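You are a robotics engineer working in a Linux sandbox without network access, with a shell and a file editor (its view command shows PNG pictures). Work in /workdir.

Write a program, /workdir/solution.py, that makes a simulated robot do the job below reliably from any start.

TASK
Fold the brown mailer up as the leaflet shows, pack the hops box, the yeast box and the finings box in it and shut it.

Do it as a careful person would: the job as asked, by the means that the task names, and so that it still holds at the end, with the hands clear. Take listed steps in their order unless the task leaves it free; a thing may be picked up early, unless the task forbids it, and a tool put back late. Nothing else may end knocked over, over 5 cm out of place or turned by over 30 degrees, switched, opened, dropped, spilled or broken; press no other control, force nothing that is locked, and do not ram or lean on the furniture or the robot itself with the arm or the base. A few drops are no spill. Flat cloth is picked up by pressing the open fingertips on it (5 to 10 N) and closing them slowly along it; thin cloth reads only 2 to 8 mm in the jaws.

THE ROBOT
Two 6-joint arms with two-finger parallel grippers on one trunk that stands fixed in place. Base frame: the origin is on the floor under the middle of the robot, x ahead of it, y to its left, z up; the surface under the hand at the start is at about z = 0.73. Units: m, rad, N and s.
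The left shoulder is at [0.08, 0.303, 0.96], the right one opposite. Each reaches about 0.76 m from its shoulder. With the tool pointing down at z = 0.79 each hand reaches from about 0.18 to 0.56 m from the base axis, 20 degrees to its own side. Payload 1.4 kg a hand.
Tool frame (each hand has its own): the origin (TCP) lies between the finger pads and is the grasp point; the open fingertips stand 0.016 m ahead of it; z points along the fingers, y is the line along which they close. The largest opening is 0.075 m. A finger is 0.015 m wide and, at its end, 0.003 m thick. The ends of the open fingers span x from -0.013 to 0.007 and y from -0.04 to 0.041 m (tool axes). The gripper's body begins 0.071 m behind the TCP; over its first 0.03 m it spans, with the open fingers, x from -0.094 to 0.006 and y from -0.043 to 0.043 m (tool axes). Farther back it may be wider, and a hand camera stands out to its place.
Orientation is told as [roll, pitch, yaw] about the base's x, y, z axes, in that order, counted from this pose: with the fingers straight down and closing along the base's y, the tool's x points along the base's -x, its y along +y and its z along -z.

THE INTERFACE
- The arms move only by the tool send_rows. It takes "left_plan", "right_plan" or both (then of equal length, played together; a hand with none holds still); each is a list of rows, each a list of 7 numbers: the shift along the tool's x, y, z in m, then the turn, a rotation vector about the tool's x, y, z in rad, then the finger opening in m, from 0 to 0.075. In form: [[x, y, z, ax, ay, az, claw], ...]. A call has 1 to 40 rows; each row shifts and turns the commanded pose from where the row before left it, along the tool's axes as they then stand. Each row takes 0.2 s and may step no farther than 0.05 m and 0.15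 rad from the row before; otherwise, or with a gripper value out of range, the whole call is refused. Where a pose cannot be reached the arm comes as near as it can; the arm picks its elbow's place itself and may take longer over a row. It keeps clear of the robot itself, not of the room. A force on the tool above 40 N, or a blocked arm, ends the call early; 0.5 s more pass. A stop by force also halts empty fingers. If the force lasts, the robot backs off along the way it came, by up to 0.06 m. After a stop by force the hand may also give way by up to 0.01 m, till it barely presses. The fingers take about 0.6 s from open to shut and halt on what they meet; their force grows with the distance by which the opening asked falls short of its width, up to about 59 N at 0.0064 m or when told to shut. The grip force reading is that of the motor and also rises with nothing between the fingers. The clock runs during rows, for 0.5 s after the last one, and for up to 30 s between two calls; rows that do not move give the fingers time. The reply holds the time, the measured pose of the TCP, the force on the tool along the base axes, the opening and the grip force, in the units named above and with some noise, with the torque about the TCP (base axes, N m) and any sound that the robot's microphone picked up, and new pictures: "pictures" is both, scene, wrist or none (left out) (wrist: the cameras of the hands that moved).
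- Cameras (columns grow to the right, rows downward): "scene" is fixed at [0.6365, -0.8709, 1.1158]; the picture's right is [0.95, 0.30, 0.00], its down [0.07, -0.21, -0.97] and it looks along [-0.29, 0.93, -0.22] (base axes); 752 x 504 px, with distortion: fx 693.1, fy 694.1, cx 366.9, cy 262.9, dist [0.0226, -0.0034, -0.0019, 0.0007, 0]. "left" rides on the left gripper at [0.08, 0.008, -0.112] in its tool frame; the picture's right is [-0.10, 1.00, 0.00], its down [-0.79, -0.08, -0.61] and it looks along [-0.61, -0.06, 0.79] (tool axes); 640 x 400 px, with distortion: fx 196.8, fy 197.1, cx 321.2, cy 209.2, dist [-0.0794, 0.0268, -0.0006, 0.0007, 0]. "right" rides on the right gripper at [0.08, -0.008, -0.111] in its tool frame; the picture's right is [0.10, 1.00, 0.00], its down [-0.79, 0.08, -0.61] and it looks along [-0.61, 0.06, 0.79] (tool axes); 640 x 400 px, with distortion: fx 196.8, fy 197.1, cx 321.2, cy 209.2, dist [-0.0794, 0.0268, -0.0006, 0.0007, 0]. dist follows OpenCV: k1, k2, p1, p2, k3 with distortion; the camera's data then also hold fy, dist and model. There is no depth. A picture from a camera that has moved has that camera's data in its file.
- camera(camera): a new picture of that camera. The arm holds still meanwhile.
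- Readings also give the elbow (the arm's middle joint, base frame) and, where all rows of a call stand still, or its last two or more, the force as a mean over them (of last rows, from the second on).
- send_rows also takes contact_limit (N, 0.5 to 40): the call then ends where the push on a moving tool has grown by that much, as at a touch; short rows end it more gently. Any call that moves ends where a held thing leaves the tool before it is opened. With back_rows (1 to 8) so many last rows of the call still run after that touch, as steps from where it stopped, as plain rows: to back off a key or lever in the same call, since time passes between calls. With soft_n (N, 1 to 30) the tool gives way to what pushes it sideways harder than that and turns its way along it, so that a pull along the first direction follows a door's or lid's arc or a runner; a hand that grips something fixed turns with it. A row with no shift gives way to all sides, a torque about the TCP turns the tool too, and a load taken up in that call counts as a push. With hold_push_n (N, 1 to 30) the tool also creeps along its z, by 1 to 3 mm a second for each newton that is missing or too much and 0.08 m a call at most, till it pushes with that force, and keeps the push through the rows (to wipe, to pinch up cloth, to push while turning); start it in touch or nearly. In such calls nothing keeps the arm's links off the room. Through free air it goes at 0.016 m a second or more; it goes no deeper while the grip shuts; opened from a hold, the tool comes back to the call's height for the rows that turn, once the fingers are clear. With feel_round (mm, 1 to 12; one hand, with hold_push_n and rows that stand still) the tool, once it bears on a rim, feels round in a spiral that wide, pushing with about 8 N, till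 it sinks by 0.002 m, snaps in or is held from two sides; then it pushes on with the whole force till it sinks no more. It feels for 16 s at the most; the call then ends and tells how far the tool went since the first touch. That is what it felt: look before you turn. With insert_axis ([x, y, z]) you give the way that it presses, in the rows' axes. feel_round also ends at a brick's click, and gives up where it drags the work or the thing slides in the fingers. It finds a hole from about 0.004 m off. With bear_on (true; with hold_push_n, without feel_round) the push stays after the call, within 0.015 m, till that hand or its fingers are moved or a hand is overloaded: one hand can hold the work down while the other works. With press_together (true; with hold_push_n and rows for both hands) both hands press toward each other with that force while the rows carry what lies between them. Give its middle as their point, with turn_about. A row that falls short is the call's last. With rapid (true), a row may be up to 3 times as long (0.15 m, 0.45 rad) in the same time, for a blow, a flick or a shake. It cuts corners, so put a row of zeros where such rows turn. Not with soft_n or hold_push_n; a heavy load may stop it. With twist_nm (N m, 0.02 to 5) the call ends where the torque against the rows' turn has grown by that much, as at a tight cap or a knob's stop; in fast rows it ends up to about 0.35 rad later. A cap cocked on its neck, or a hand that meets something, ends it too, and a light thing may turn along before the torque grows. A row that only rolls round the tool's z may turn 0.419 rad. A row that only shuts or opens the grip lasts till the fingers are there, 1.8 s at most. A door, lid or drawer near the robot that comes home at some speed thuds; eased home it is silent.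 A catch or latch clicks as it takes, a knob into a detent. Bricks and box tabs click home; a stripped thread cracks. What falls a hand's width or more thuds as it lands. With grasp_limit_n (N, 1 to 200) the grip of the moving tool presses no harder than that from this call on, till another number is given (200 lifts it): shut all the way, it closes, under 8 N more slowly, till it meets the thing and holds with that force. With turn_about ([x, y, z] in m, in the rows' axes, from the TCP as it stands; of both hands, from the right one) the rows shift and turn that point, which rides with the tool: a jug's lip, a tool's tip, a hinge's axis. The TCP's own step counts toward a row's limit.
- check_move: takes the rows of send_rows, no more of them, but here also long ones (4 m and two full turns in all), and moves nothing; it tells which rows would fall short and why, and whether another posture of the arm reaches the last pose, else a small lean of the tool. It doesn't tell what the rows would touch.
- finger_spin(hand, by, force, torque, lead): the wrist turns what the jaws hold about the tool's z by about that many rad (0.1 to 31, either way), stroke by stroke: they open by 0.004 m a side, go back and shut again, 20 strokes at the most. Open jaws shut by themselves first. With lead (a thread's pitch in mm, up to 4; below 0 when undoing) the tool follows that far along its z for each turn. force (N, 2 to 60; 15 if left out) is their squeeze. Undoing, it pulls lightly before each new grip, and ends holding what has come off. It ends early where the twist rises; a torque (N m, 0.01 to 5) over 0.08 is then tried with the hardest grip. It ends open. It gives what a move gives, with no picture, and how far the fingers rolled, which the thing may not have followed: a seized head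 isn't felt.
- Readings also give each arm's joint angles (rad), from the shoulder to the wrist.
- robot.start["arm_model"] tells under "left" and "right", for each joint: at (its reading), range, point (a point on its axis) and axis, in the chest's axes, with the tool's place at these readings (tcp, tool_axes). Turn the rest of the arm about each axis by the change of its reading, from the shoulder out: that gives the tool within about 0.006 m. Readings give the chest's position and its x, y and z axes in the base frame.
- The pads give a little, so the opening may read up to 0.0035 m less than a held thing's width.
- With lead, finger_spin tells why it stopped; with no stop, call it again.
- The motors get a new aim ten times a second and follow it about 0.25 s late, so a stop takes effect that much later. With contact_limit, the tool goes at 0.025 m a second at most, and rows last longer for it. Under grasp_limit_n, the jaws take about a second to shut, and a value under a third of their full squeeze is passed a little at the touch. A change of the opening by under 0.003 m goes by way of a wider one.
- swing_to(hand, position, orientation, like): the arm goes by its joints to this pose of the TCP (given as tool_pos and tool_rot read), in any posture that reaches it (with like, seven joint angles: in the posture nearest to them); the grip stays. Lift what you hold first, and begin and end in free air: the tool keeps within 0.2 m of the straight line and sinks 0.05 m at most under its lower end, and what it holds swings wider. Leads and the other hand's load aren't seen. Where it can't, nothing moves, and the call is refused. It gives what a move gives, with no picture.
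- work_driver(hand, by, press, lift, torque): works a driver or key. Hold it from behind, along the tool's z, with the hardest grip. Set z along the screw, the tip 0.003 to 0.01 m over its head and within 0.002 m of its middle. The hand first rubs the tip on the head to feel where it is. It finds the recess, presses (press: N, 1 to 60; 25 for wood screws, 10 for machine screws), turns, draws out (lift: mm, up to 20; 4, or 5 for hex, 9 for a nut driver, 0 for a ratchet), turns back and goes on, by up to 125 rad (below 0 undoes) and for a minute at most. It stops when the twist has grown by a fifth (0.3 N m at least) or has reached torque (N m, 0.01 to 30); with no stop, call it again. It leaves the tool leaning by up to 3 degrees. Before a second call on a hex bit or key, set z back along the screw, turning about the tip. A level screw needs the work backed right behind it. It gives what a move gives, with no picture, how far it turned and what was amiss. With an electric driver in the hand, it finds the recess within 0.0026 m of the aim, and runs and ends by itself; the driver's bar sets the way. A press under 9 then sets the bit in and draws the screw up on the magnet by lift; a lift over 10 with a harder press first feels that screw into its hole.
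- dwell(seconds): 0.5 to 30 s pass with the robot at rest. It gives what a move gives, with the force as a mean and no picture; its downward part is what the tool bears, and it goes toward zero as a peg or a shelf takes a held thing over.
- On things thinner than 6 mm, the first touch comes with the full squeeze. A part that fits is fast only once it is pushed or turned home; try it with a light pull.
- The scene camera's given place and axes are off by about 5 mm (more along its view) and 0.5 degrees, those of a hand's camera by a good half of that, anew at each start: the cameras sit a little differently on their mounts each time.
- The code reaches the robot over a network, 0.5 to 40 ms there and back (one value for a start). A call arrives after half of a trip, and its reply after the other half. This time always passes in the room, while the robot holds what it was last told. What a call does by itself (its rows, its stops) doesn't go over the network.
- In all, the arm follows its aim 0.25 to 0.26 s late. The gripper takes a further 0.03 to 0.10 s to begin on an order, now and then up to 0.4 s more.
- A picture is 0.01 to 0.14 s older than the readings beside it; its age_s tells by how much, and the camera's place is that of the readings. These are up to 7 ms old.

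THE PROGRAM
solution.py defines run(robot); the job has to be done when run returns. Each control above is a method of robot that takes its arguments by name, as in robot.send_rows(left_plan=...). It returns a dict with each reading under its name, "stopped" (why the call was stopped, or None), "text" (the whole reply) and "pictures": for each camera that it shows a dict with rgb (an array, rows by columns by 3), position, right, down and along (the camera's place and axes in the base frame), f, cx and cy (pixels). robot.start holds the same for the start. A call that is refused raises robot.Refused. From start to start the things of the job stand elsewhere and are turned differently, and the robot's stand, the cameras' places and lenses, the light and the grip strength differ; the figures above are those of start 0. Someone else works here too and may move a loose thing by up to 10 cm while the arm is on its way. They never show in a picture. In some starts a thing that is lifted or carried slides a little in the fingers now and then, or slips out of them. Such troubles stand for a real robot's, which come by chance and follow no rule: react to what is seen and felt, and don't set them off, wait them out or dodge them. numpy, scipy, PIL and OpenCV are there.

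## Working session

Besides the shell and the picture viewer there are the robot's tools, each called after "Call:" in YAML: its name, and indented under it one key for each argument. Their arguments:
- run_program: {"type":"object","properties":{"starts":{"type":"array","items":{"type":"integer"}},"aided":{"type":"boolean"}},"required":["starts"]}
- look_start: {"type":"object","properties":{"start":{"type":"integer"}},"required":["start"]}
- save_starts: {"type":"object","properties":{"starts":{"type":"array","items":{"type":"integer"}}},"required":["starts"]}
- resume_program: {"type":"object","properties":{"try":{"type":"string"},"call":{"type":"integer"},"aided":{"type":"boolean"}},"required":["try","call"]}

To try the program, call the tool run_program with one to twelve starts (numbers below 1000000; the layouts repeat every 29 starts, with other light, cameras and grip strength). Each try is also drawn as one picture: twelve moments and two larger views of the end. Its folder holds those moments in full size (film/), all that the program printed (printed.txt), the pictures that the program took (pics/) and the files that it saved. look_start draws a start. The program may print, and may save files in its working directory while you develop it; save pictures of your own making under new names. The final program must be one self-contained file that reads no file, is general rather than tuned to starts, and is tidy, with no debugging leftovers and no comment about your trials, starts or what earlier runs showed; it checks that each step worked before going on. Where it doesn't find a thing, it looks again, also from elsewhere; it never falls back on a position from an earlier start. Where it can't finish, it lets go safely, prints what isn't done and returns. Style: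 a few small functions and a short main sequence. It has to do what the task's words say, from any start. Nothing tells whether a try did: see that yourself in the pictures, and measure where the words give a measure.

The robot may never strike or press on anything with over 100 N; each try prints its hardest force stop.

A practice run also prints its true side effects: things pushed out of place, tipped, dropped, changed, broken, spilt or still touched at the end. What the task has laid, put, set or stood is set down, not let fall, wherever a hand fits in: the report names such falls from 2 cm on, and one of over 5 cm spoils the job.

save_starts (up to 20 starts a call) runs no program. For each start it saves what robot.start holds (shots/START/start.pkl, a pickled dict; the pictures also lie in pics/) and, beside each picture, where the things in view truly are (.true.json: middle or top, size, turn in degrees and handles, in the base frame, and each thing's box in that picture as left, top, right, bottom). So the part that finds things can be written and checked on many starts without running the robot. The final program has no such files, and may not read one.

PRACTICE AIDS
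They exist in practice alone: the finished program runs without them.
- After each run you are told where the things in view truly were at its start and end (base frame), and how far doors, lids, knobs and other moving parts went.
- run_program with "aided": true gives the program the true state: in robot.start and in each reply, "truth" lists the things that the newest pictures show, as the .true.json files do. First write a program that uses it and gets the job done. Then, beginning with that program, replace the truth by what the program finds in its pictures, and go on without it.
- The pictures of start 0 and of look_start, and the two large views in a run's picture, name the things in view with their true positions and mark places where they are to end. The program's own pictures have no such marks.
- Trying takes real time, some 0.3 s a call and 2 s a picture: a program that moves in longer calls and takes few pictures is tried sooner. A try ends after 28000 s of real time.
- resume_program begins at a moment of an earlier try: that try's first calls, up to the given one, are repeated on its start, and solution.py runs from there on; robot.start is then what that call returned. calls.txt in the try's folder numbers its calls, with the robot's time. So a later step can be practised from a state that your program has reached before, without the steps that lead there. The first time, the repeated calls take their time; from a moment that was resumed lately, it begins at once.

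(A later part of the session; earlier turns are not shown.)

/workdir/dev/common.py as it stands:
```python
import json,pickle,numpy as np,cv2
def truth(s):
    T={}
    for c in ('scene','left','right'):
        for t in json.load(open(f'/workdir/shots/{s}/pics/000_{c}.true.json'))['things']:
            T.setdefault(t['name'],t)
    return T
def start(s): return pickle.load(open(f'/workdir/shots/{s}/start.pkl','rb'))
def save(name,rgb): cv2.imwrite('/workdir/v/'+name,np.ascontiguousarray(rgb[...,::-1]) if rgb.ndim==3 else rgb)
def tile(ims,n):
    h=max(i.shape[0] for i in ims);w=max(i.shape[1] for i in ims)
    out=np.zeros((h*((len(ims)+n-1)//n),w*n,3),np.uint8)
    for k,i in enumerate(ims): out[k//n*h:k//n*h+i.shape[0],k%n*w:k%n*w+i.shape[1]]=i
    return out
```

View /workdir/v/a.png

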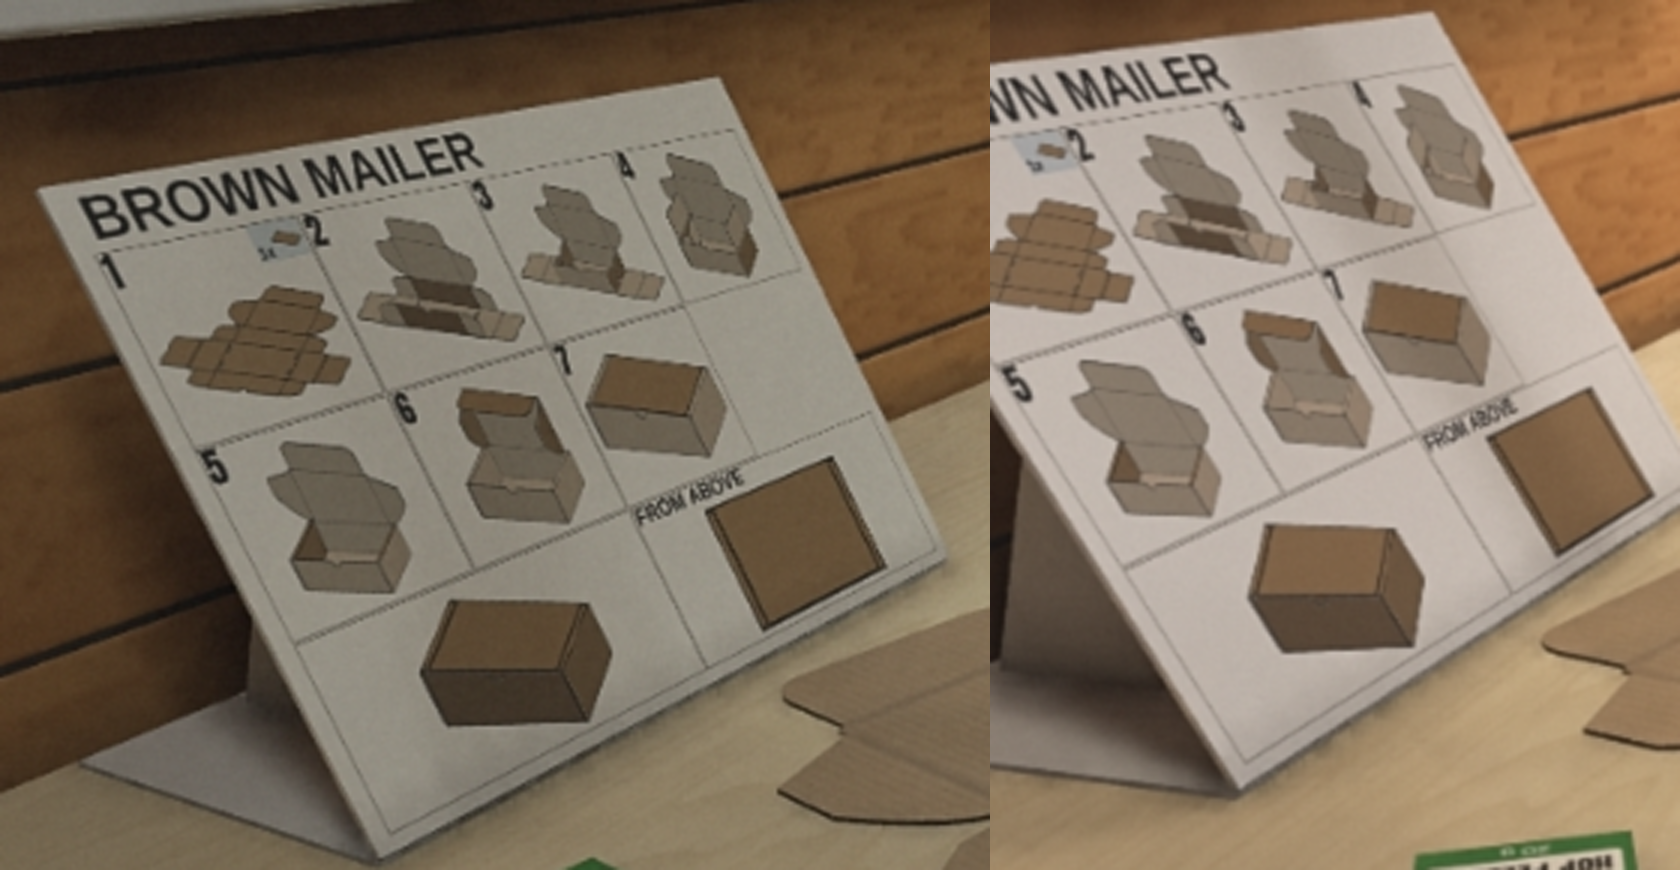

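```bash
cd /workdir/dev && python3 -c "
import pkgutil,sys
print([m.name for m in pkgutil.iter_modules() if m.name not in sys.stdlib_module_names])
import cv2,scipy,numpy;print(cv2.__version__,scipy.__version__,numpy.__version__)
"; which gcc g++ cc clang; python3 -c "
from common import *
ims=[start(21)['pictures']['scene']['rgb'],start(8)['pictures']['scene']['rgb'],start(6)['pictures']['left']['rgb'],start(6)['pictures']['right']['rgb']]
save('a.png',tile(ims,2))
for s in range(29):
    S=start(s);print(s,S['left_tool_pos'],S['left_tool_rot'],S['right_tool_pos'],S['chest position'],S['pictures']['left']['f'],S['pictures']['scene']['f'],S['pictures']['left']['rgb'].shape,S['pictures']['scene']['rgb'].shape,S['pictures']['left']['model'])
"
```

```text
['common', 'cv2', 'robot_link', '__hello__', '__phello__', '_sysconfigdata__linux_x86_64-linux-gnu', 'test', '_ctypes_test', '_testbuffer', '_testcapi', '_testclinic', '_testclinic_limited', '_testexternalinspection', '_testimportmultiple', '_testinternalcapi', '_testlimitedcapi', '_testmultiphase', '_testsinglephase', '_xxtestfuzz', 'xxlimited', 'xxlimited_35', 'xxsubtype', 'OpenGL', 'PIL', 'absl', 'etils', 'fsspec', 'glfw', 'importlib_resources', 'mujoco', 'numpy', 'scipy', 'typing_extensions', 'zipp']
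4.12.0 1.16.1 2.3.5
0 [0.301, 0.3437, 0.9891] [-0.002, -0.007, -0.01] [0.2722, 0.0296, 0.9425] [-0.0001, 0.0001, 0.9601] 196.8 693.1 (400, 640, 3) (504, 752, 3) radial
1 [0.324, 0.2268, 0.9882] [-0.009, -0.007, -0.009] [0.3215, -0.0893, 0.9422] [0.0, 0.0001, 0.96] 196.8 659.2 (400, 640, 3) (504, 752, 3) radial
2 [0.2745, -0.0021, 0.9424] [-0.005, -0.007, -0.01] [0.3327, -0.3537, 0.9419] [0.0, -0.0002, 0.9598] 196.8 693.1 (400, 640, 3) (504, 752, 3) radial
3 [0.2738, 0.0261, 0.9419] [-0.002, -0.01, -0.009] [0.3068, -0.2491, 0.9417] [-0.0003, -0.0001, 0.96] 196.8 669.3 (400, 640, 3) (504, 752, 3) radial
4 [0.2738, 0.0192, 0.9419] [-0.003, -0.009, -0.012] [0.3345, -0.3031, 0.9662] [0.0, -0.0001, 0.9601] 196.8 693.1 (400, 640, 3) (504, 752, 3) radial
5 [0.3673, 0.1466, 0.9419] [-0.009, -0.005, -0.011] [0.3284, -0.5253, 0.9414] [-0.0, -0.0001, 0.9599] 196.8 654.6 (400, 640, 3) (504, 752, 3) radial
6 [0.2617, 0.077, 1.0074] [-0.012, 0.0, -0.01] [0.3114, -0.2442, 0.9418] [-0.0001, -0.0003, 0.9602] 196.8 693.1 (400, 640, 3) (504, 752, 3) radial
7 [0.3396, 0.2047, 0.9415] [0.004, -0.009, -0.009] [0.2664, -0.4519, 0.97] [-0.0001, -0.0001, 0.96] 196.8 659.9 (400, 640, 3) (504, 752, 3) radial
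8 [0.2523, 0.4665, 1.0189] [0.007, 0.002, 0.009] [0.3372, -0.5162, 0.943] [-0.0001, 0.0, 0.9599] 196.8 693.1 (400, 640, 3) (504, 752, 3) radial
9 [0.2725, 0.0324, 0.9422] [-0.007, -0.007, -0.009] [0.2941, -0.1585, 0.9972] [-0.0001, -0.0001, 0.9599] 196.8 669.2 (400, 640, 3) (504, 752, 3) radial
10 [0.3247, 0.0799, 0.9422] [-0.011, -0.004, -0.01] [0.3493, -0.1878, 0.9689] [-0.0, 0.0001, 0.96] 196.8 693.1 (400, 640, 3) (504, 752, 3) radial
11 [0.3645, 0.1569, 0.9418] [0.005, -0.009, -0.01] [0.3678, -0.1436, 0.9421] [-0.0, -0.0001, 0.9599] 196.8 693.1 (400, 640, 3) (504, 752, 3) radial
12 [0.2721, 0.0199, 0.9421] [0.007, 0.0, -0.01] [0.3367, -0.207, 0.9857] [-0.0001, -0.0001, 0.9599] 196.8 631.6 (400, 640, 3) (504, 752, 3) radial
13 [0.3467, 0.1931, 0.9419] [0.003, -0.01, -0.01] [0.268, -0.058, 1.0038] [-0.0001, -0.0001, 0.9598] 196.8 666.2 (400, 640, 3) (504, 752, 3) radial
14 [0.2716, -0.0317, 0.9695] [-0.014, 0.0, -0.009] [0.2734, -0.2858, 1.0175] [-0.0002, 0.0002, 0.9599] 196.8 693.1 (400, 640, 3) (504, 752, 3) radial
15 [0.3613, 0.1633, 0.9416] [0.001, -0.009, -0.01] [0.3507, -0.1813, 0.9666] [-0.0, -0.0002, 0.96] 196.8 693.1 (400, 640, 3) (504, 752, 3) radial
16 [0.3141, 0.1197, 0.9804] [0.004, -0.008, -0.011] [0.2416, -0.482, 0.975] [-0.0, -0.0, 0.9601] 196.8 681.7 (400, 640, 3) (504, 752, 3) radial
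17 [0.3146, 0.1085, 0.9423] [-0.003, 0.005, -0.01] [0.3383, -0.2048, 0.9417] [0.0001, -0.0001, 0.96] 196.8 693.1 (400, 640, 3) (504, 752, 3) radial
18 [0.3129, 0.1229, 1.0039] [0.004, -0.012, -0.01] [0.3645, -0.1517, 0.9424] [0.0, -0.0, 0.9601] 196.8 693.1 (400, 640, 3) (504, 752, 3) radial
19 [0.311, 0.1259, 0.9935] [0.002, -0.007, -0.009] [0.3644, -0.2425, 0.9751] [0.0002, -0.0001, 0.9599] 196.8 693.1 (400, 640, 3) (504, 752, 3) radial
20 [0.3125, 0.1108, 0.976] [-0.005, 0.011, -0.012] [0.3021, -0.1439, 0.9864] [-0.0, 0.0001, 0.9599] 196.8 693.1 (400, 640, 3) (504, 752, 3) radial
21 [0.2864, 0.1746, 1.0047] [0.002, -0.007, -0.009] [0.2651, -0.0747, 1.005] [-0.0, 0.0001, 0.96] 196.8 693.1 (400, 640, 3) (504, 752, 3) radial
22 [0.2707, 0.0486, 0.9416] [0.0, -0.009, -0.012] [0.2323, -0.4902, 1.0045] [0.0, 0.0001, 0.9599] 196.8 693.1 (400, 640, 3) (504, 752, 3) radial
23 [0.3207, 0.0946, 0.9419] [-0.012, -0.002, -0.011] [0.2885, -0.1688, 0.9889] [0.0, -0.0, 0.9599] 196.8 693.1 (400, 640, 3) (504, 752, 3) radial
24 [0.261, 0.0868, 1.0112] [0.0, -0.012, -0.01] [0.35, -0.1832, 0.942] [0.0001, -0.0001, 0.9598] 196.8 693.1 (400, 640, 3) (504, 752, 3) radial
25 [0.2733, 0.0246, 0.9421] [-0.004, -0.009, -0.011] [0.3245, -0.2248, 0.988] [0.0003, -0.0001, 0.96] 196.8 687.7 (400, 640, 3) (504, 752, 3) radial
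26 [0.2744, 0.0182, 0.9866] [-0.003, -0.01, -0.009] [0.3281, -0.2204, 0.9417] [-0.0, 0.0002, 0.9601] 196.8 693.1 (400, 640, 3) (504, 752, 3) radial
27 [0.2702, 0.0384, 0.9968] [-0.01, 0.002, -0.009] [0.3154, -0.2412, 0.9418] [0.0001, 0.0002, 0.9601] 196.8 693.1 (400, 640, 3) (504, 752, 3) radial
28 [0.2994, 0.1523, 0.9884] [0.005, -0.009, -0.011] [0.3031, -0.1396, 0.9636] [0.0001, -0.0001, 0.9603] 196.8 693.1 (400, 640, 3) (504, 752, 3) radialwhich: no gcc in (/usr/local/sbin:/usr/local/bin:/usr/sbin:/usr/bin:/sbin:/bin)
which: no g++ in (/usr/local/sbin:/usr/local/bin:/usr/sbin:/usr/bin:/sbin:/bin)
which: no cc in (/usr/local/sbin:/usr/local/bin:/usr/sbin:/usr/bin:/sbin:/bin)
which: no clang in (/usr/local/sbin:/usr/local/bin:/usr/sbin:/usr/bin:/sbin:/bin)
```

View /workdir/v/a.png

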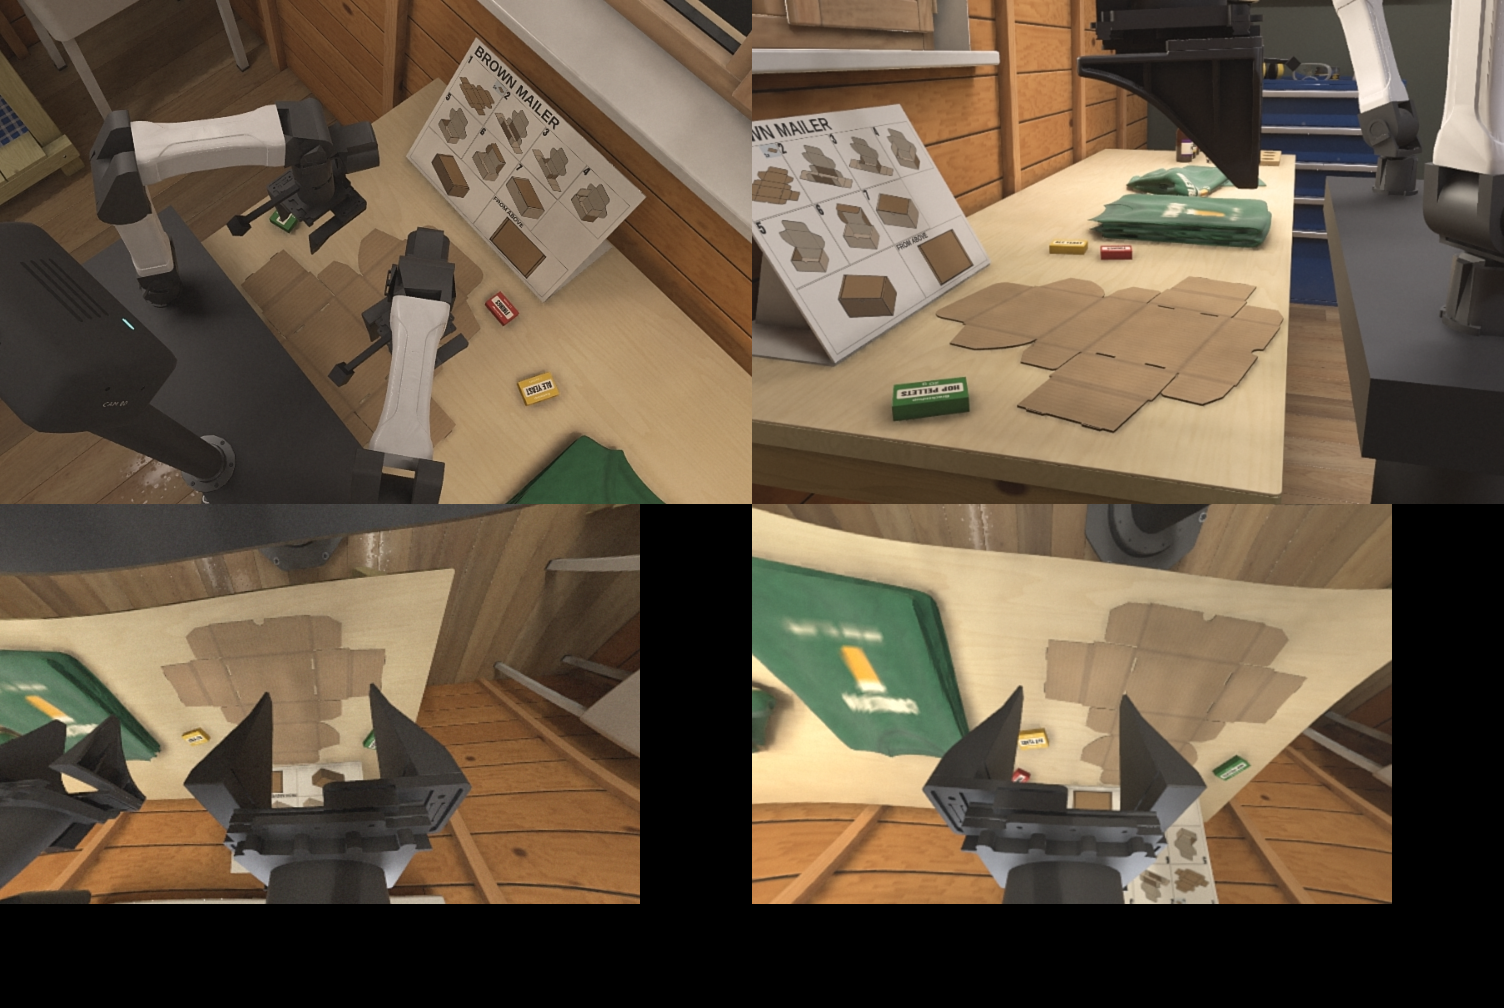

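```bash
cd /workdir
cat > dev/lib0.py <<'E'
import numpy as np, cv2, time, pickle
from scipy.spatial.transform import Rotation as Rot
R0=np.diag([-1.,1,-1])
def rpy(r,p,y): return Rot.from_euler('xyz',[r,p,y]).as_matrix()@R0
def deg(r,p,y): return rpy(*np.radians([r,p,y]))
np.set_printoptions(precision=4,suppress=True,linewidth=200)
class Bot:
    def __init__(s,robot):
        s.r=robot; s.last=robot.start; s.cmd={}; s.log=[]
        for h in ('left','right'): s.sync(h); 
    def meas(s,h): return np.array(s.last[h+'_tool_pos']),rpy(*s.last[h+'_tool_rot'])
    def sync(s,h): s.cmd[h]=(*s.meas(h),s.cmd[h][2] if h in s.cmd else s.last[h+'_gripper_width'])
    def go(s,step=0.04,n=None,**kw):
        tg={h:kw.pop(h) for h in ('left','right') if h in kw}
        N=n or 1
        for h,(p,R,w) in tg.items():
            p0,Ra,w0=s.cmd[h]
            N=max(N,int(np.ceil(np.linalg.norm(np.array(p)-p0)/step)),int(np.ceil(Rot.from_matrix(Ra.T@R).magnitude()/0.14)))
        plans={}
        for h,(p,R,w) in tg.items():
            p0,Ra,w0=s.cmd[h]; rv=Rot.from_matrix(Ra.T@R).as_rotvec()/N; d=(np.array(p)-p0)/N
            plans[h+'_plan']=[[*map(float,(Ra@Rot.from_rotvec(rv*i).as_matrix()).T@d),*map(float,rv),float(w)] for i in range(N)]
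            s.cmd[h]=(np.array(p,float),R,w)
        s.last=s.r.send_rows(**plans,**kw); s.log.append(s.last)
        return s.last
E
cat > dev/e1.py <<'E'
def run(robot):
    import os; print(os.getcwd())
    b=Bot(robot)
    t=time.time()
    for i in range(3):
        r=robot.send_rows(left_plan=[[0,0,0,0,0,0,0.075]]); print(r['t'],r['left_tool_pos'],time.time()-t)
    r=b.go(left=([0.33,0.45,0.90],deg(0,0,0),0.0),pictures='both'); print(r['text'],time.time()-t); print(r.keys())
    r=b.go(left=([0.33,0.45,0.90],deg(0,0,-90),0.0),pictures='both'); print(r['text'],time.time()-t)
    r=b.go(left=([0.33,0.45,0.90],deg(0,0,-90),0.075),n=4,pictures='scene')
    r=b.go(left=([0.33,0.45,0.90],deg(0,0,90),0.0),n=4,pictures='scene')
    for p,e in (([0.45,0.1,0.85],(0,-35,0)),([0.6,0.1,0.85],(0,-35,0)),([0.45,0.2,0.8],(0,-35,0)),([0.45,0.0,0.8],(0,-35,0)),([0.6,0.05,0.8],(0,-35,0))):
        r=b.go(left=(p,deg(*e),0.075),pictures='wrist'); print(p,r['left_tool_pos'],r['left_tool_rot'],r['left_ft_force'],r['t'],time.time()-t)
    r=b.go(left=([0.375,0.093,0.80],deg(0,0,0),0.0)); print(r['text'])
    for z in (0.77,0.76,0.755,0.75,0.745,0.74,0.735,0.73,0.72):
        r=b.go(left=([0.375,0.093,z],deg(0,0,0),0.0)); print(z,r['left_tool_pos'],r['left_tool_rot'],r['left_ft_force'],r['t'],r['stopped'],time.time()-t)
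    r=b.go(left=([0.375,0.093,0.80],deg(0,0,0),0.0)); print(r['text'])
    r=b.go(left=([0.375,0.093,0.72],deg(0,0,0),0.0),contact_limit=6,step=0.005); print(r['text'])
    print(robot.check_move(left_plan=[[0,0,-0.1,0,0,0,0],[0,0,-0.3,0,0,0,0]]))
    pickle.dump(b.log,open('log.pkl','wb'))
E
cat dev/lib0.py dev/e1.py > solution.py
```

```text
(no output)
```

Call:
run_program:
  starts: [8]
  aided: true

```text
start 8: the program ran to its end; ended at 35 s after 25 calls; force stops 0; side effects: refill box is still touched; picture: runs/003_start8/film.png
truly, at the start (base frame, m): brown mailer middle [0.375, 0.093, 0.731], turned -103.0 degrees; hops box middle [0.57, 0.333, 0.738], turned 29.0 degrees; brown mailer inside top [0.379, 0.092, 0.733], turned -103.0 degrees; yeast box middle [0.612, -0.258, 0.738], turned -173.0 degrees; finings box middle [0.519, -0.243, 0.738], turned 17.0 degrees; folded green t-shirt middle [0.457, -0.495, 0.759], turned -89.0 degrees; folded green t-shirt middle [0.453, -0.493, 0.739], turned -91.0 degrees; brown mailer left front ear middle [0.31, 0.233, 0.731], turned to -0.0 degrees (shut 90.0, open 0.0); brown mailer left inner wall middle [0.421, 0.296, 0.731], turned to 0.0 degrees (shut 90.0, open 0.0); brown mailer left wall top middle [0.413, 0.259, 0.731], turned to 0.0 degrees (shut 90.0, open 0.0); brown mailer left outer wall middle [0.405, 0.222, 0.731], turned to 0.0 degrees (shut 90.0, open 0.0)
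truly, at the end (base frame, m): brown mailer middle [0.375, 0.093, 0.731], turned -103.0 degrees; hops box middle [0.57, 0.333, 0.738], turned 29.0 degrees; brown mailer inside top [0.379, 0.092, 0.733], turned -103.0 degrees; yeast box middle [0.612, -0.258, 0.738], turned -173.0 degrees; finings box middle [0.519, -0.243, 0.738], turned 17.0 degrees; brown mailer front wall middle [0.281, 0.114, 0.732], turned to 0.0 degrees (shut 90.0, open 0.0); brown mailer back wall middle [0.468, 0.071, 0.731], turned to 0.0 degrees (shut 90.0, open 0.0); brown mailer left outer wall middle [0.404, 0.222, 0.732], turned to 0.0 degrees (shut 90.0, open 0.0); brown mailer right outer wall middle [0.345, -0.037, 0.732], turned to 0.0 degrees (shut 90.0, open 0.0); brown mailer left front ear middle [0.31, 0.233, 0.732], turned to 0.0 degrees (shut 90.0, open 0.0); brown mailer left back ear middle [0.494, 0.191, 0.732], turned to 0.0 degrees (shut 90.0, open 0.0); brown mailer left wall top middle [0.413, 0.259, 0.732], turned to -0.0 degrees (shut 90.0, open 0.0); brown mailer right front ear middle [0.255, -0.005, 0.732], turned to 0.0 degrees (shut 90.0, open 0.0); brown mailer right back ear middle [0.439, -0.048, 0.732], turned to 0.0 degrees (shut 90.0, open 0.0); brown mailer right wall top middle [0.336, -0.074, 0.732], turned to -0.0 degrees (shut 90.0, open 0.0); brown mailer lid middle [0.56, 0.05, 0.732], turned to 0.0 degrees (shut 90.0, open 0.0)
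truly, parts that move: brown mailer left front ear turns from 90 (shut) to 0 (open) degrees: -0 at the start, -0 to -0 on the way, 0 at the end; brown mailer left inner wall turns from 90 (shut) to 0 (open) degrees: 0 at the start, 0 to 0 on the way, 0 at the end; brown mailer left wall top turns from 90 (shut) to 0 (open) degrees: 0 at the start, 0 to 0 on the way, -0 at the end; brown mailer left outer wall turns from 90 (shut) to 0 (open) degrees: 0 at the start, 0 to 0 on the way, 0 at the end; brown mailer left back ear turns from 90 (shut) to 0 (open) degrees: 0 at the start, 0 to 0 on the way, 0 at the end; brown mailer front wall turns from 90 (shut) to 0 (open) degrees: 0 at the start, 0 to 0 on the way, 0 at the end; brown mailer left lid wing turns from 90 (shut) to 0 (open) degrees: 0 at the start, 0 to 0 on the way, 0 at the end; brown mailer back wall turns from 90 (shut) to 0 (open) degrees: -0 at the start, -0 to -0 on the way, 0 at the end
tre': [0.612, -0.258, 0.738], 'size': [0.064, 0.044, 0.016], 'yaw': -173.0, 'tilt': 0, 'foot_top_z': [0.73, 0.746]}, {'name': 'finings box', 'centre': [0.519, -0.243, 0.738], 'size': [0.056, 0.038, 0.016], 'yaw': 17.0, 'tilt': 0, 'foot_top_z': [0.73, 0.746]}, {'name': 'brown mailer front wall', 'centre': [0.281, 0.114, 0.732], 'moves': 'turns', 'axis': [0.22, 0.97, 0.0], 'pivot': [0.315, 0.107, 0.731], 'now': 0.0, 'shut_open': [90.0, 0.0]}, {'name': 'brown mailer back wall', 'centre': [0.468, 0.071, 0.731], 'moves': 'turns', 'axis': [-0.22, -0.97, 0.0], 'pivot': [0.435, 0.079, 0.731], 'now': 0.0, 'shut_open': [90.0, 0.0]}, {'name': 'brown mailer left outer wall', 'centre': [0.404, 0.222, 0.732], 'moves': 'turns', 'axis': [0.97, -0.22, 0.0], 'pivot': [0.397, 0.189, 0.731], 'now': 0.0, 'shut_open': [90.0, 0.0]}, {'name':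 'brown mailer right outer wall', 'centre': [0.345, -0.037, 0.732], 'moves': 'turns', 'axis': [-0.97, 0.22, 0.0], 'pivot': [0.353, -0.003, 0.731], 'now': 0.0, 'shut_open': [90.0, 0.0]}, {'name': 'brown mailer left front ear', 'centre': [0.31, 0.233, 0.732], 'handles': [[0.319, 0.254, 0.732]], 'moves': 'turns', 'axis': [0.97, -0.22, 0.0], 'pivot': [0.302, 0.207, 0.732], 'now': 0.0, 'shut_open': [90.0, 0.0]}, {'name': 'brown mailer left back ear', 'centre': [0.494, 0.191, 0.732], 'handles': [[0.495, 0.213, 0.732]], 'moves': 'turns', 'axis': [0.97, -0.22, 0.0], 'pivot': [0.49, 0.164, 0.731], 'now': 0.0, 'shut_open': [90.0, 0.0]}, {'name': 'brown mailer left wall top', 'centre': [0.413, 0.259, 0.732], 'moves': 'turns', 'axis': [0.97, -0.22, 0.0], 'pivot': [0.412, 0.256, 0.732], 'now': -0.0, 'shut_open': [90.0, 0.0]}, {'name': 'brown mailer right front ear', 'centre': [0.255, -0.005, 0.732], 'handles': [[0.254, -0.028, 0.732]], 'moves': 'turns', 'axis': [-0.97, 0.22, 0.0], 'pivot': [0.259, 0.022, 0.732], 'now': 0.0, 'shut_open': [90.0, 0.0]}, {'name': 'brown mailer right back ear', 'centre': [0.439, -0.048, 0.732], 'handles': [[0.431, -0.068, 0.732]], 'moves': 'turns', 'axis': [-0.97, 0.22, 0.0], 'pivot': [0.448, -0.021, 0.731], 'now': 0.0, 'shut_open': [90.0, 0.0]}, {'name': 'brown mailer right wall top', 'centre': [0.336, -0.074, 0.732], 'moves': 'turns', 'axis': [-0.97, 0.22, 0.0], 'pivot': [0.337, -0.07, 0.732], 'now': -0.0, 'shut_open': [90.0, 0.0]}, {'name': 'brown mailer lid', 'centre': [0.56, 0.05, 0.732], 'moves': 'turns', 'axis': [-0.22, -0.97, 0.0], 'pivot': [0.502, 0.063, 0.731], 'now': 0.0, 'shut_open': [90.0, 0.0]}], 'pictures': {}}
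```

```bash
cd /workdir && ls runs/003_start8 runs/003_start8/* | head -60 | tr '\n' ' '; cut -c1-220 runs/003_start8/printed.txt | grep -v '^right_\|^chest'; head -5 runs/003_start8/calls.txt | cut -c1-200
```

```text
runs/003_start8/calls.txt runs/003_start8/film.png runs/003_start8/log.pkl runs/003_start8/printed.txt runs/003_start8/solution.py  runs/003_start8: calls.txt film film.png log.pkl pics printed.txt solution.py  runs/003_start8/film: 00_0s.png 01_4s.png 02_7s.png 03_7s.png 04_8s.png 05_13s.png 06_19s.png 07_25s.png 08_30s.png 09_30s.png 10_35s.png 11_35s.png  runs/003_start8/pics: 000_left.json 000_left.png 000_right.json 000_right.png 000_scene.json 000_scene.png 004_left.json 004_left.png 004_scene.json 004_scene.png 005_left.json 005_left.png 005_scene.json 005_scene.png 006_scene.json 006_scene.png 007_scene.json 007_scene.png 008_left.json 008_left.png 009_left.json 009_left.png 010_left.json 010_left.png 012_left.json 012_left.png 013_left.json 013_left.png /workdir/runs/003_start8
0.8 [0.2521, 0.4667, 1.0188] 0.5974202156066895
1.5 [0.2521, 0.4667, 1.0188] 1.1597027778625488
2.2 [0.2521, 0.4667, 1.0188] 1.7034103870391846
t: 3.6
left_tool_pos: [0.3262, 0.4483, 0.903]
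left_tool_rot: [-0.003, 0.014, -0.012]
left_ft_force: [0.2, -0.2, 2.0]
left_ft_torque: [0.01, 0.08, -0.05]
left_gripper_width: 0.0
left_finger_force: 40.8
left_joint angles: [-0.442, 0.325, 0.0, 1.758, 1.073, 1.574, -0.456]
left_elbow: [0.1541, 0.3447, 1.2101]
left joints allow a turn about the tool's z of: [1.571, -2.618]
dict_keys(['stopped', 'text', 't', 'left_tool_pos', 'left_tool_rot', 'left_ft_force', 'left_ft_torque', 'left_gripper_width', 'left_finger_force', 'left_joint angles', 'left_elbow', 'right_tool_pos', 'right_tool_rot', 'r
t: 6.5
left_tool_pos: [0.3275, 0.4492, 0.8994]
left_tool_rot: [-0.012, 0.0, -1.538]
left_ft_force: [5.2, 0.3, 0.0]
left_ft_torque: [-0.04, 0.03, 0.05]
left_gripper_width: 0.0
left_finger_force: 40.9
left_joint angles: [-0.37, 0.126, 0.0, 2.018, 1.011, 1.574, -1.909]
left_elbow: [0.1089, 0.319, 1.2222]
left joints allow a turn about the tool's z of: [0.0, -4.189]
[0.45, 0.1, 0.85] [0.4468, 0.0994, 0.8483] [-0.023, -0.592, 0.03] [-4.8, 2.8, 1.6] 16.4 16.833104848861694
[0.6, 0.1, 0.85] [0.6089, 0.0993, 0.8554] [-0.021, -0.651, 0.031] [-6.4, 1.9, -0.1] 17.7 18.281132459640503
[0.45, 0.2, 0.8] [0.4444, 0.2033, 0.7962] [0.014, -0.574, 0.01] [4.7, -1.1, -2.1] 19.3 19.851288080215454
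[0.45, 0.0, 0.8] [0.4551, -0.0013, 0.8025] [-0.03, -0.625, -0.002] [-3.1, 3.1, 1.7] 20.8 21.727118492126465
[0.6, 0.05, 0.8] [0.6087, 0.0487, 0.8056] [-0.024, -0.649, 0.038] [-6.0, 3.4, 0.1] 22.2 23.23291850090027
t: 23.9
left_tool_pos: [0.3779, 0.0961, 0.799]
left_tool_rot: [0.012, -0.009, -0.009]
left_ft_force: [5.3, -2.8, -2.4]
left_ft_torque: [-0.01, -0.08, -0.03]
left_gripper_width: 0.0
left_finger_force: 41.0
left_joint angles: [0.52, 0.714, 0.0, 1.592, 0.834, 1.587, 0.511]
left_elbow: [0.2269, 0.2041, 1.1592]
left joints allow a turn about the tool's z of: [2.618, -1.571]
0.77 [0.3745, 0.0973, 0.7751] [0.014, 0.007, -0.005] [0.0, 0.1, 2.3] 24.6 None 25.043400764465332
0.76 [0.3762, 0.0959, 0.764] [0.01, 0.0, -0.005] [0.2, 0.3, 2.8] 25.4 None 26.023051977157593
0.755 [0.3762, 0.0953, 0.7582] [0.009, -0.002, -0.007] [-0.9, 0.7, 2.2] 26.1 None 26.57565426826477
0.75 [0.3764, 0.0951, 0.7529] [0.009, -0.002, -0.007] [-0.7, 1.1, 2.0] 26.9 None 27.098808765411377
0.745 [0.3763, 0.095, 0.749] [0.009, 0.0, -0.007] [-1.3, 1.7, 5.8] 27.6 None 27.801971673965454
0.74 [0.3761, 0.0955, 0.7478] [0.009, 0.0, -0.005] [1.1, -1.0, 14.4] 28.3 None 28.951719999313354
0.735 [0.3755, 0.0953, 0.7466] [0.009, 0.003, -0.005] [-0.1, 1.3, 22.4] 29.1 None 30.217309713363647
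0.73 [0.3733, 0.0966, 0.7448] [0.014, 0.014, -0.005] [1.1, 2.0, 29.1] 29.8 None 31.259639739990234
0.72 [0.3711, 0.0977, 0.74] [0.021, 0.026, -0.005] [1.4, 2.4, 38.6] 30.6 None 32.7798433303833
t: 31.7
left_tool_pos: [0.3794, 0.0939, 0.7975]
left_tool_rot: [-0.004, -0.012, -0.005]
left_ft_force: [1.5, -0.2, -2.6]
left_ft_torque: [-0.03, -0.04, -0.02]
left_gripper_width: 0.0
left_finger_force: 41.1
left_joint angles: [0.518, 0.717, 0.0, 1.593, 0.819, 1.574, 0.513]
left_elbow: [0.228, 0.204, 1.1589]
left joints allow a turn about the tool's z of: [2.618, -1.571]
t: 34.9
left_tool_pos: [0.3748, 0.0951, 0.7496]
left_tool_rot: [0.007, 0.004, -0.007]
left_ft_force: [-3.0, 2.9, 1.4]
left_ft_torque: [-0.02, -0.04, 0.0]
left_gripper_width: 0.0
left_finger_force: 41.0
left_joint angles: [0.522, 0.819, 0.0, 1.634, 0.698, 1.574, 0.515]
left_elbow: [0.2438, 0.1939, 1.1401]
left joints allow a turn about the tool's z of: [2.618, -1.571]
stopped in row 14 (left hand): the force on the tool changed by as much as was asked; the commanded pose now lies on the row's line, as far along as the tool got
{'stopped': None, 'text': 'left hand would fall short: row 2 (row 2: joint 4 at its end (1 is at the shoulder); short by 0.159 m and 0.0 rad; no clear posture reaches the last pose from here; it does with the tool turned
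1 0.8 s send_rows
2 1.5 s send_rows
3 2.2 s send_rows
4 3.6 s send_rows
5 6.5 s send_rows
```

```bash
cd /workdir/dev && python3 -c "
from common import *
L=pickle.load(open('../runs/003_start8/log.pkl','rb'))
ims=[r['pictures']['scene']['rgb'][0:400,180:752] for r in L if 'scene' in r['pictures']]
save('a.png',tile(ims,2))
ims=[r['pictures']['left']['rgb'] for r in L if 'left' in r['pictures']]
save('b.png',tile([ims[0]]+ims[2:],2))
"
```

```text
(no output)
```

View /workdir/v/a.png

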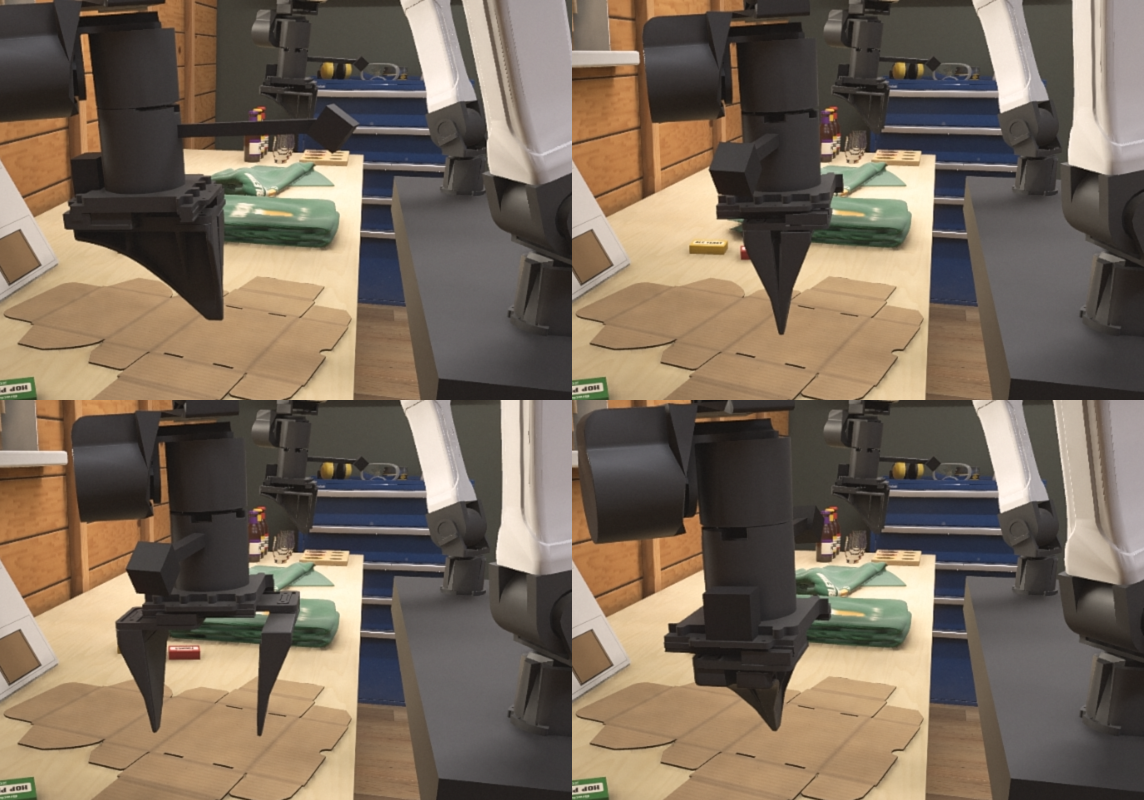

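View /workdir/v/b.png

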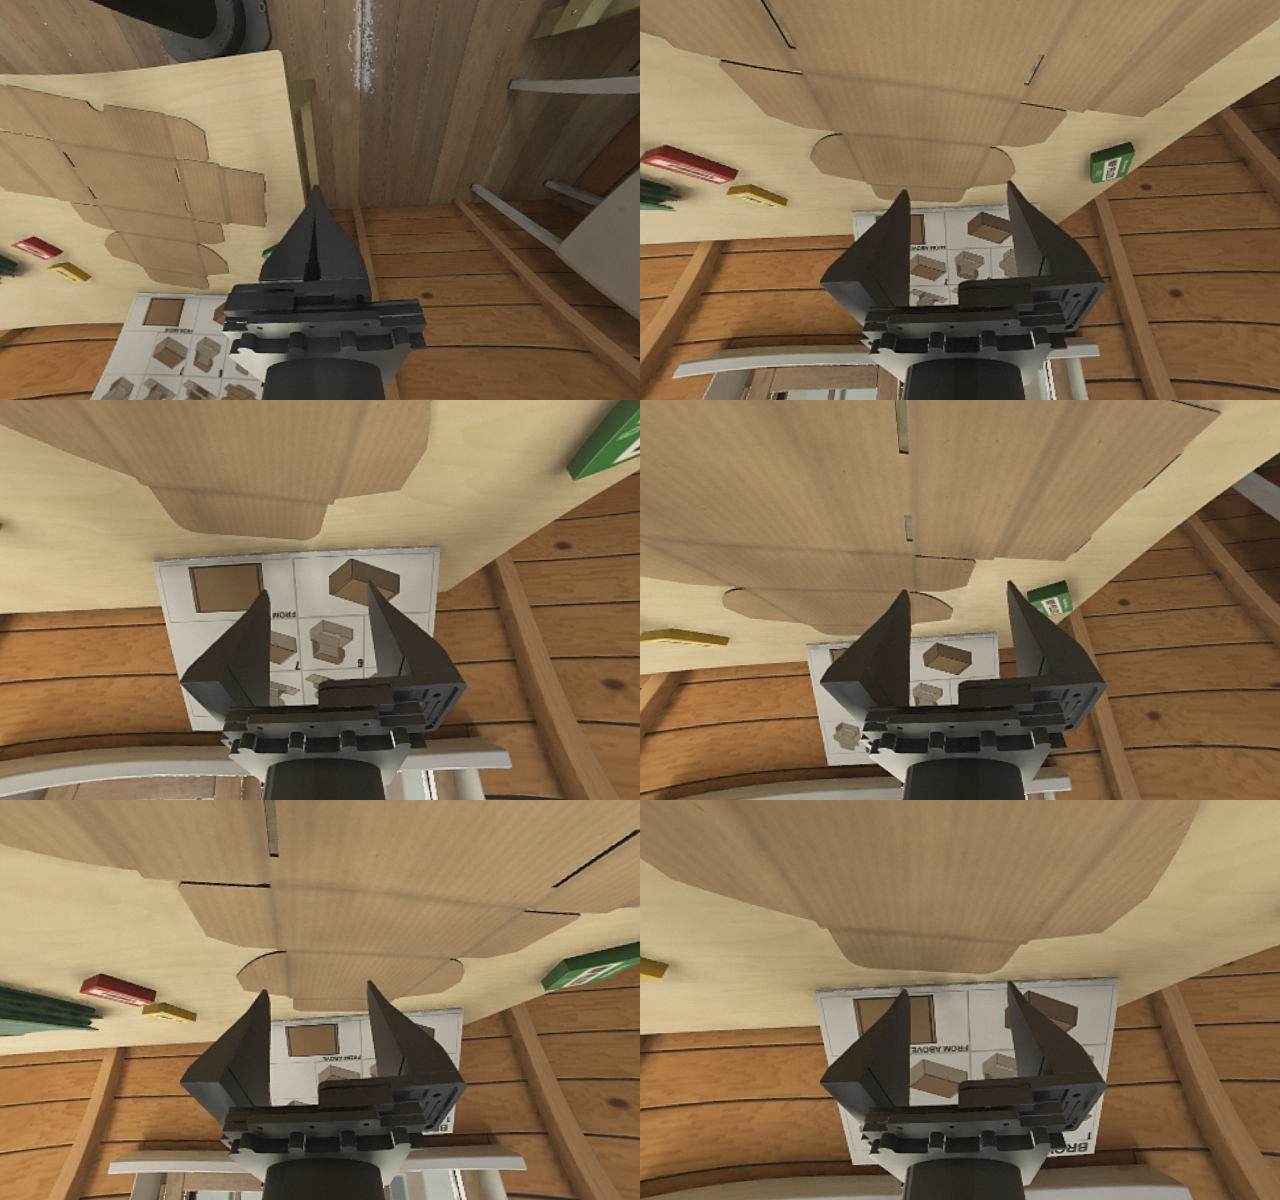

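```bash
cd /workdir && cat >> dev/lib0.py <<'E'
    def path(s,step=0.03,turn=0.14,**kw):
        tg={h:kw.pop(h) for h in ('left','right') if h in kw}
        plans={h+'_plan':[] for h in tg}
        for k in range(len(next(iter(tg.values())))):
            N=1
            for h in tg:
                p,R,w=tg[h][k]; p0,Ra,w0=s.cmd[h]
                N=max(N,int(np.ceil(np.linalg.norm(np.array(p)-p0)/step)),int(np.ceil(Rot.from_matrix(Ra.T@R).magnitude()/turn)))
            for h in tg:
                p,R,w=tg[h][k]; p0,Ra,w0=s.cmd[h]; rv=Rot.from_matrix(Ra.T@R).as_rotvec()/N; d=(np.array(p)-p0)/N
                plans[h+'_plan']+=[[*map(float,(Ra@Rot.from_rotvec(rv*i).as_matrix()).T@d),*map(float,rv),float(w)] for i in range(N)]
                s.cmd[h]=(np.array(p,float),R,w)
        n=len(next(iter(plans.values())))
        for i in range(0,n,40):
            k2=dict(kw)
            if i+40<n: k2.pop('pictures',None)
            s.last=s.r.send_rows(**{k:v[i:i+40] for k,v in plans.items()},**k2); s.log.append(s.last)
            if s.last['stopped']:
                print('STOP',s.last['stopped'])
                for h in tg: s.sync(h)
                break
        return s.last
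    def T(s): return {t['name'].replace('brown mailer ',''):t for t in s.last['truth']}
    def frame(s):
        m=s.T()['brown mailer']; s.o=np.array([*m['centre'][:2],0.73]); s.M=Rot.from_euler('z',m['yaw']+90,degrees=True).as_matrix()
    def P(s,p,e,w,pt=(0,0,16)):
        R=s.M@Rot.from_euler('zyx',[e[2],e[1],e[0]],degrees=True).as_matrix()@R0
        return s.o+s.M@np.array(p)/1000-R@np.array(pt)/1000,R,w/1000
    def show(s,tag,h,pt=(0,0,16)):
        p,R=s.meas(h); q=s.M.T@(p+R@np.array(pt)/1000-s.o)*1000; T=s.T()
        m=T.get('brown mailer')
        snd=[l for l in s.last['text'].split('\n') if 'sound' in l or 'heard' in l or 'microph' in l]
        print(len(s.log),tag,h[0],q.round(1),(s.M.T@s.last[h+'_ft_force']).round(0),'|',m and ((s.M.T@(m['centre']-s.o)*1000).round(0).tolist(),m['yaw'],m['tilt']),' '.join(''.join(w[0] for w in n.split())+'=%d'%t['now'] for n,t in T.items() if abs(t.get('now',0))>0),*snd)
E
cat > dev/e2.py <<'E'
def run(robot):
    b=Bot(robot); b.frame(); P=b.P
    b.path(right=[P((-50,-330,200),(0,0,0),0)])
    for p in ((-20,60,110),(0,170,60),(130,60,90),(200,40,90)):
        b.path(left=[P(p,(0,30,0),0)]*3,pictures='wrist'); b.show('look','left')
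    pt=(0,39,16); e=(-25,0,0)
    b.path(left=[P((0,265,60),e,75,pt)],pictures='scene')
    b.path(right=[P((0,-50,80),(0,0,0),0),P((0,-50,15),(0,0,0),0)])
    b.path(right=[P((0,-50,-4),(0,0,0),0)],step=0.005); b.show('hold','right')
    b.path(left=[P((0,262,12),e,75,pt)]); b.show('a','left',pt)
    b.path(left=[P((0,262,-2),e,75,pt)],step=0.004); b.show('down','left',pt)
    for y in (250,243,238,234):
        b.path(left=[P((0,y,-1),e,75,pt)],step=0.004); b.show('slide','left',pt)
    for y,z in ((232,4),(230,10),(226,20),(215,35),(190,60),(160,80),(120,100),(80,100),(40,90),(20,60)):
        b.path(left=[P((0,y,z),e,75,pt)],step=0.008,pictures='both' if z in (10,60) else 'none'); b.show('lift','left',pt)
    b.path(left=[P((0,60,120),e,75,pt),P((0,150,180),e,75,pt),P((0,260,180),e,75,pt)],pictures='scene'); b.show('free','left',pt)
    for i in range(3):
        b.last=robot.dwell(seconds=2); b.show('wait','left',pt)
    pickle.dump(b.log,open('log.pkl','wb'))
E
cat dev/lib0.py dev/e2.py > solution.py
```

```text
(no output)
```

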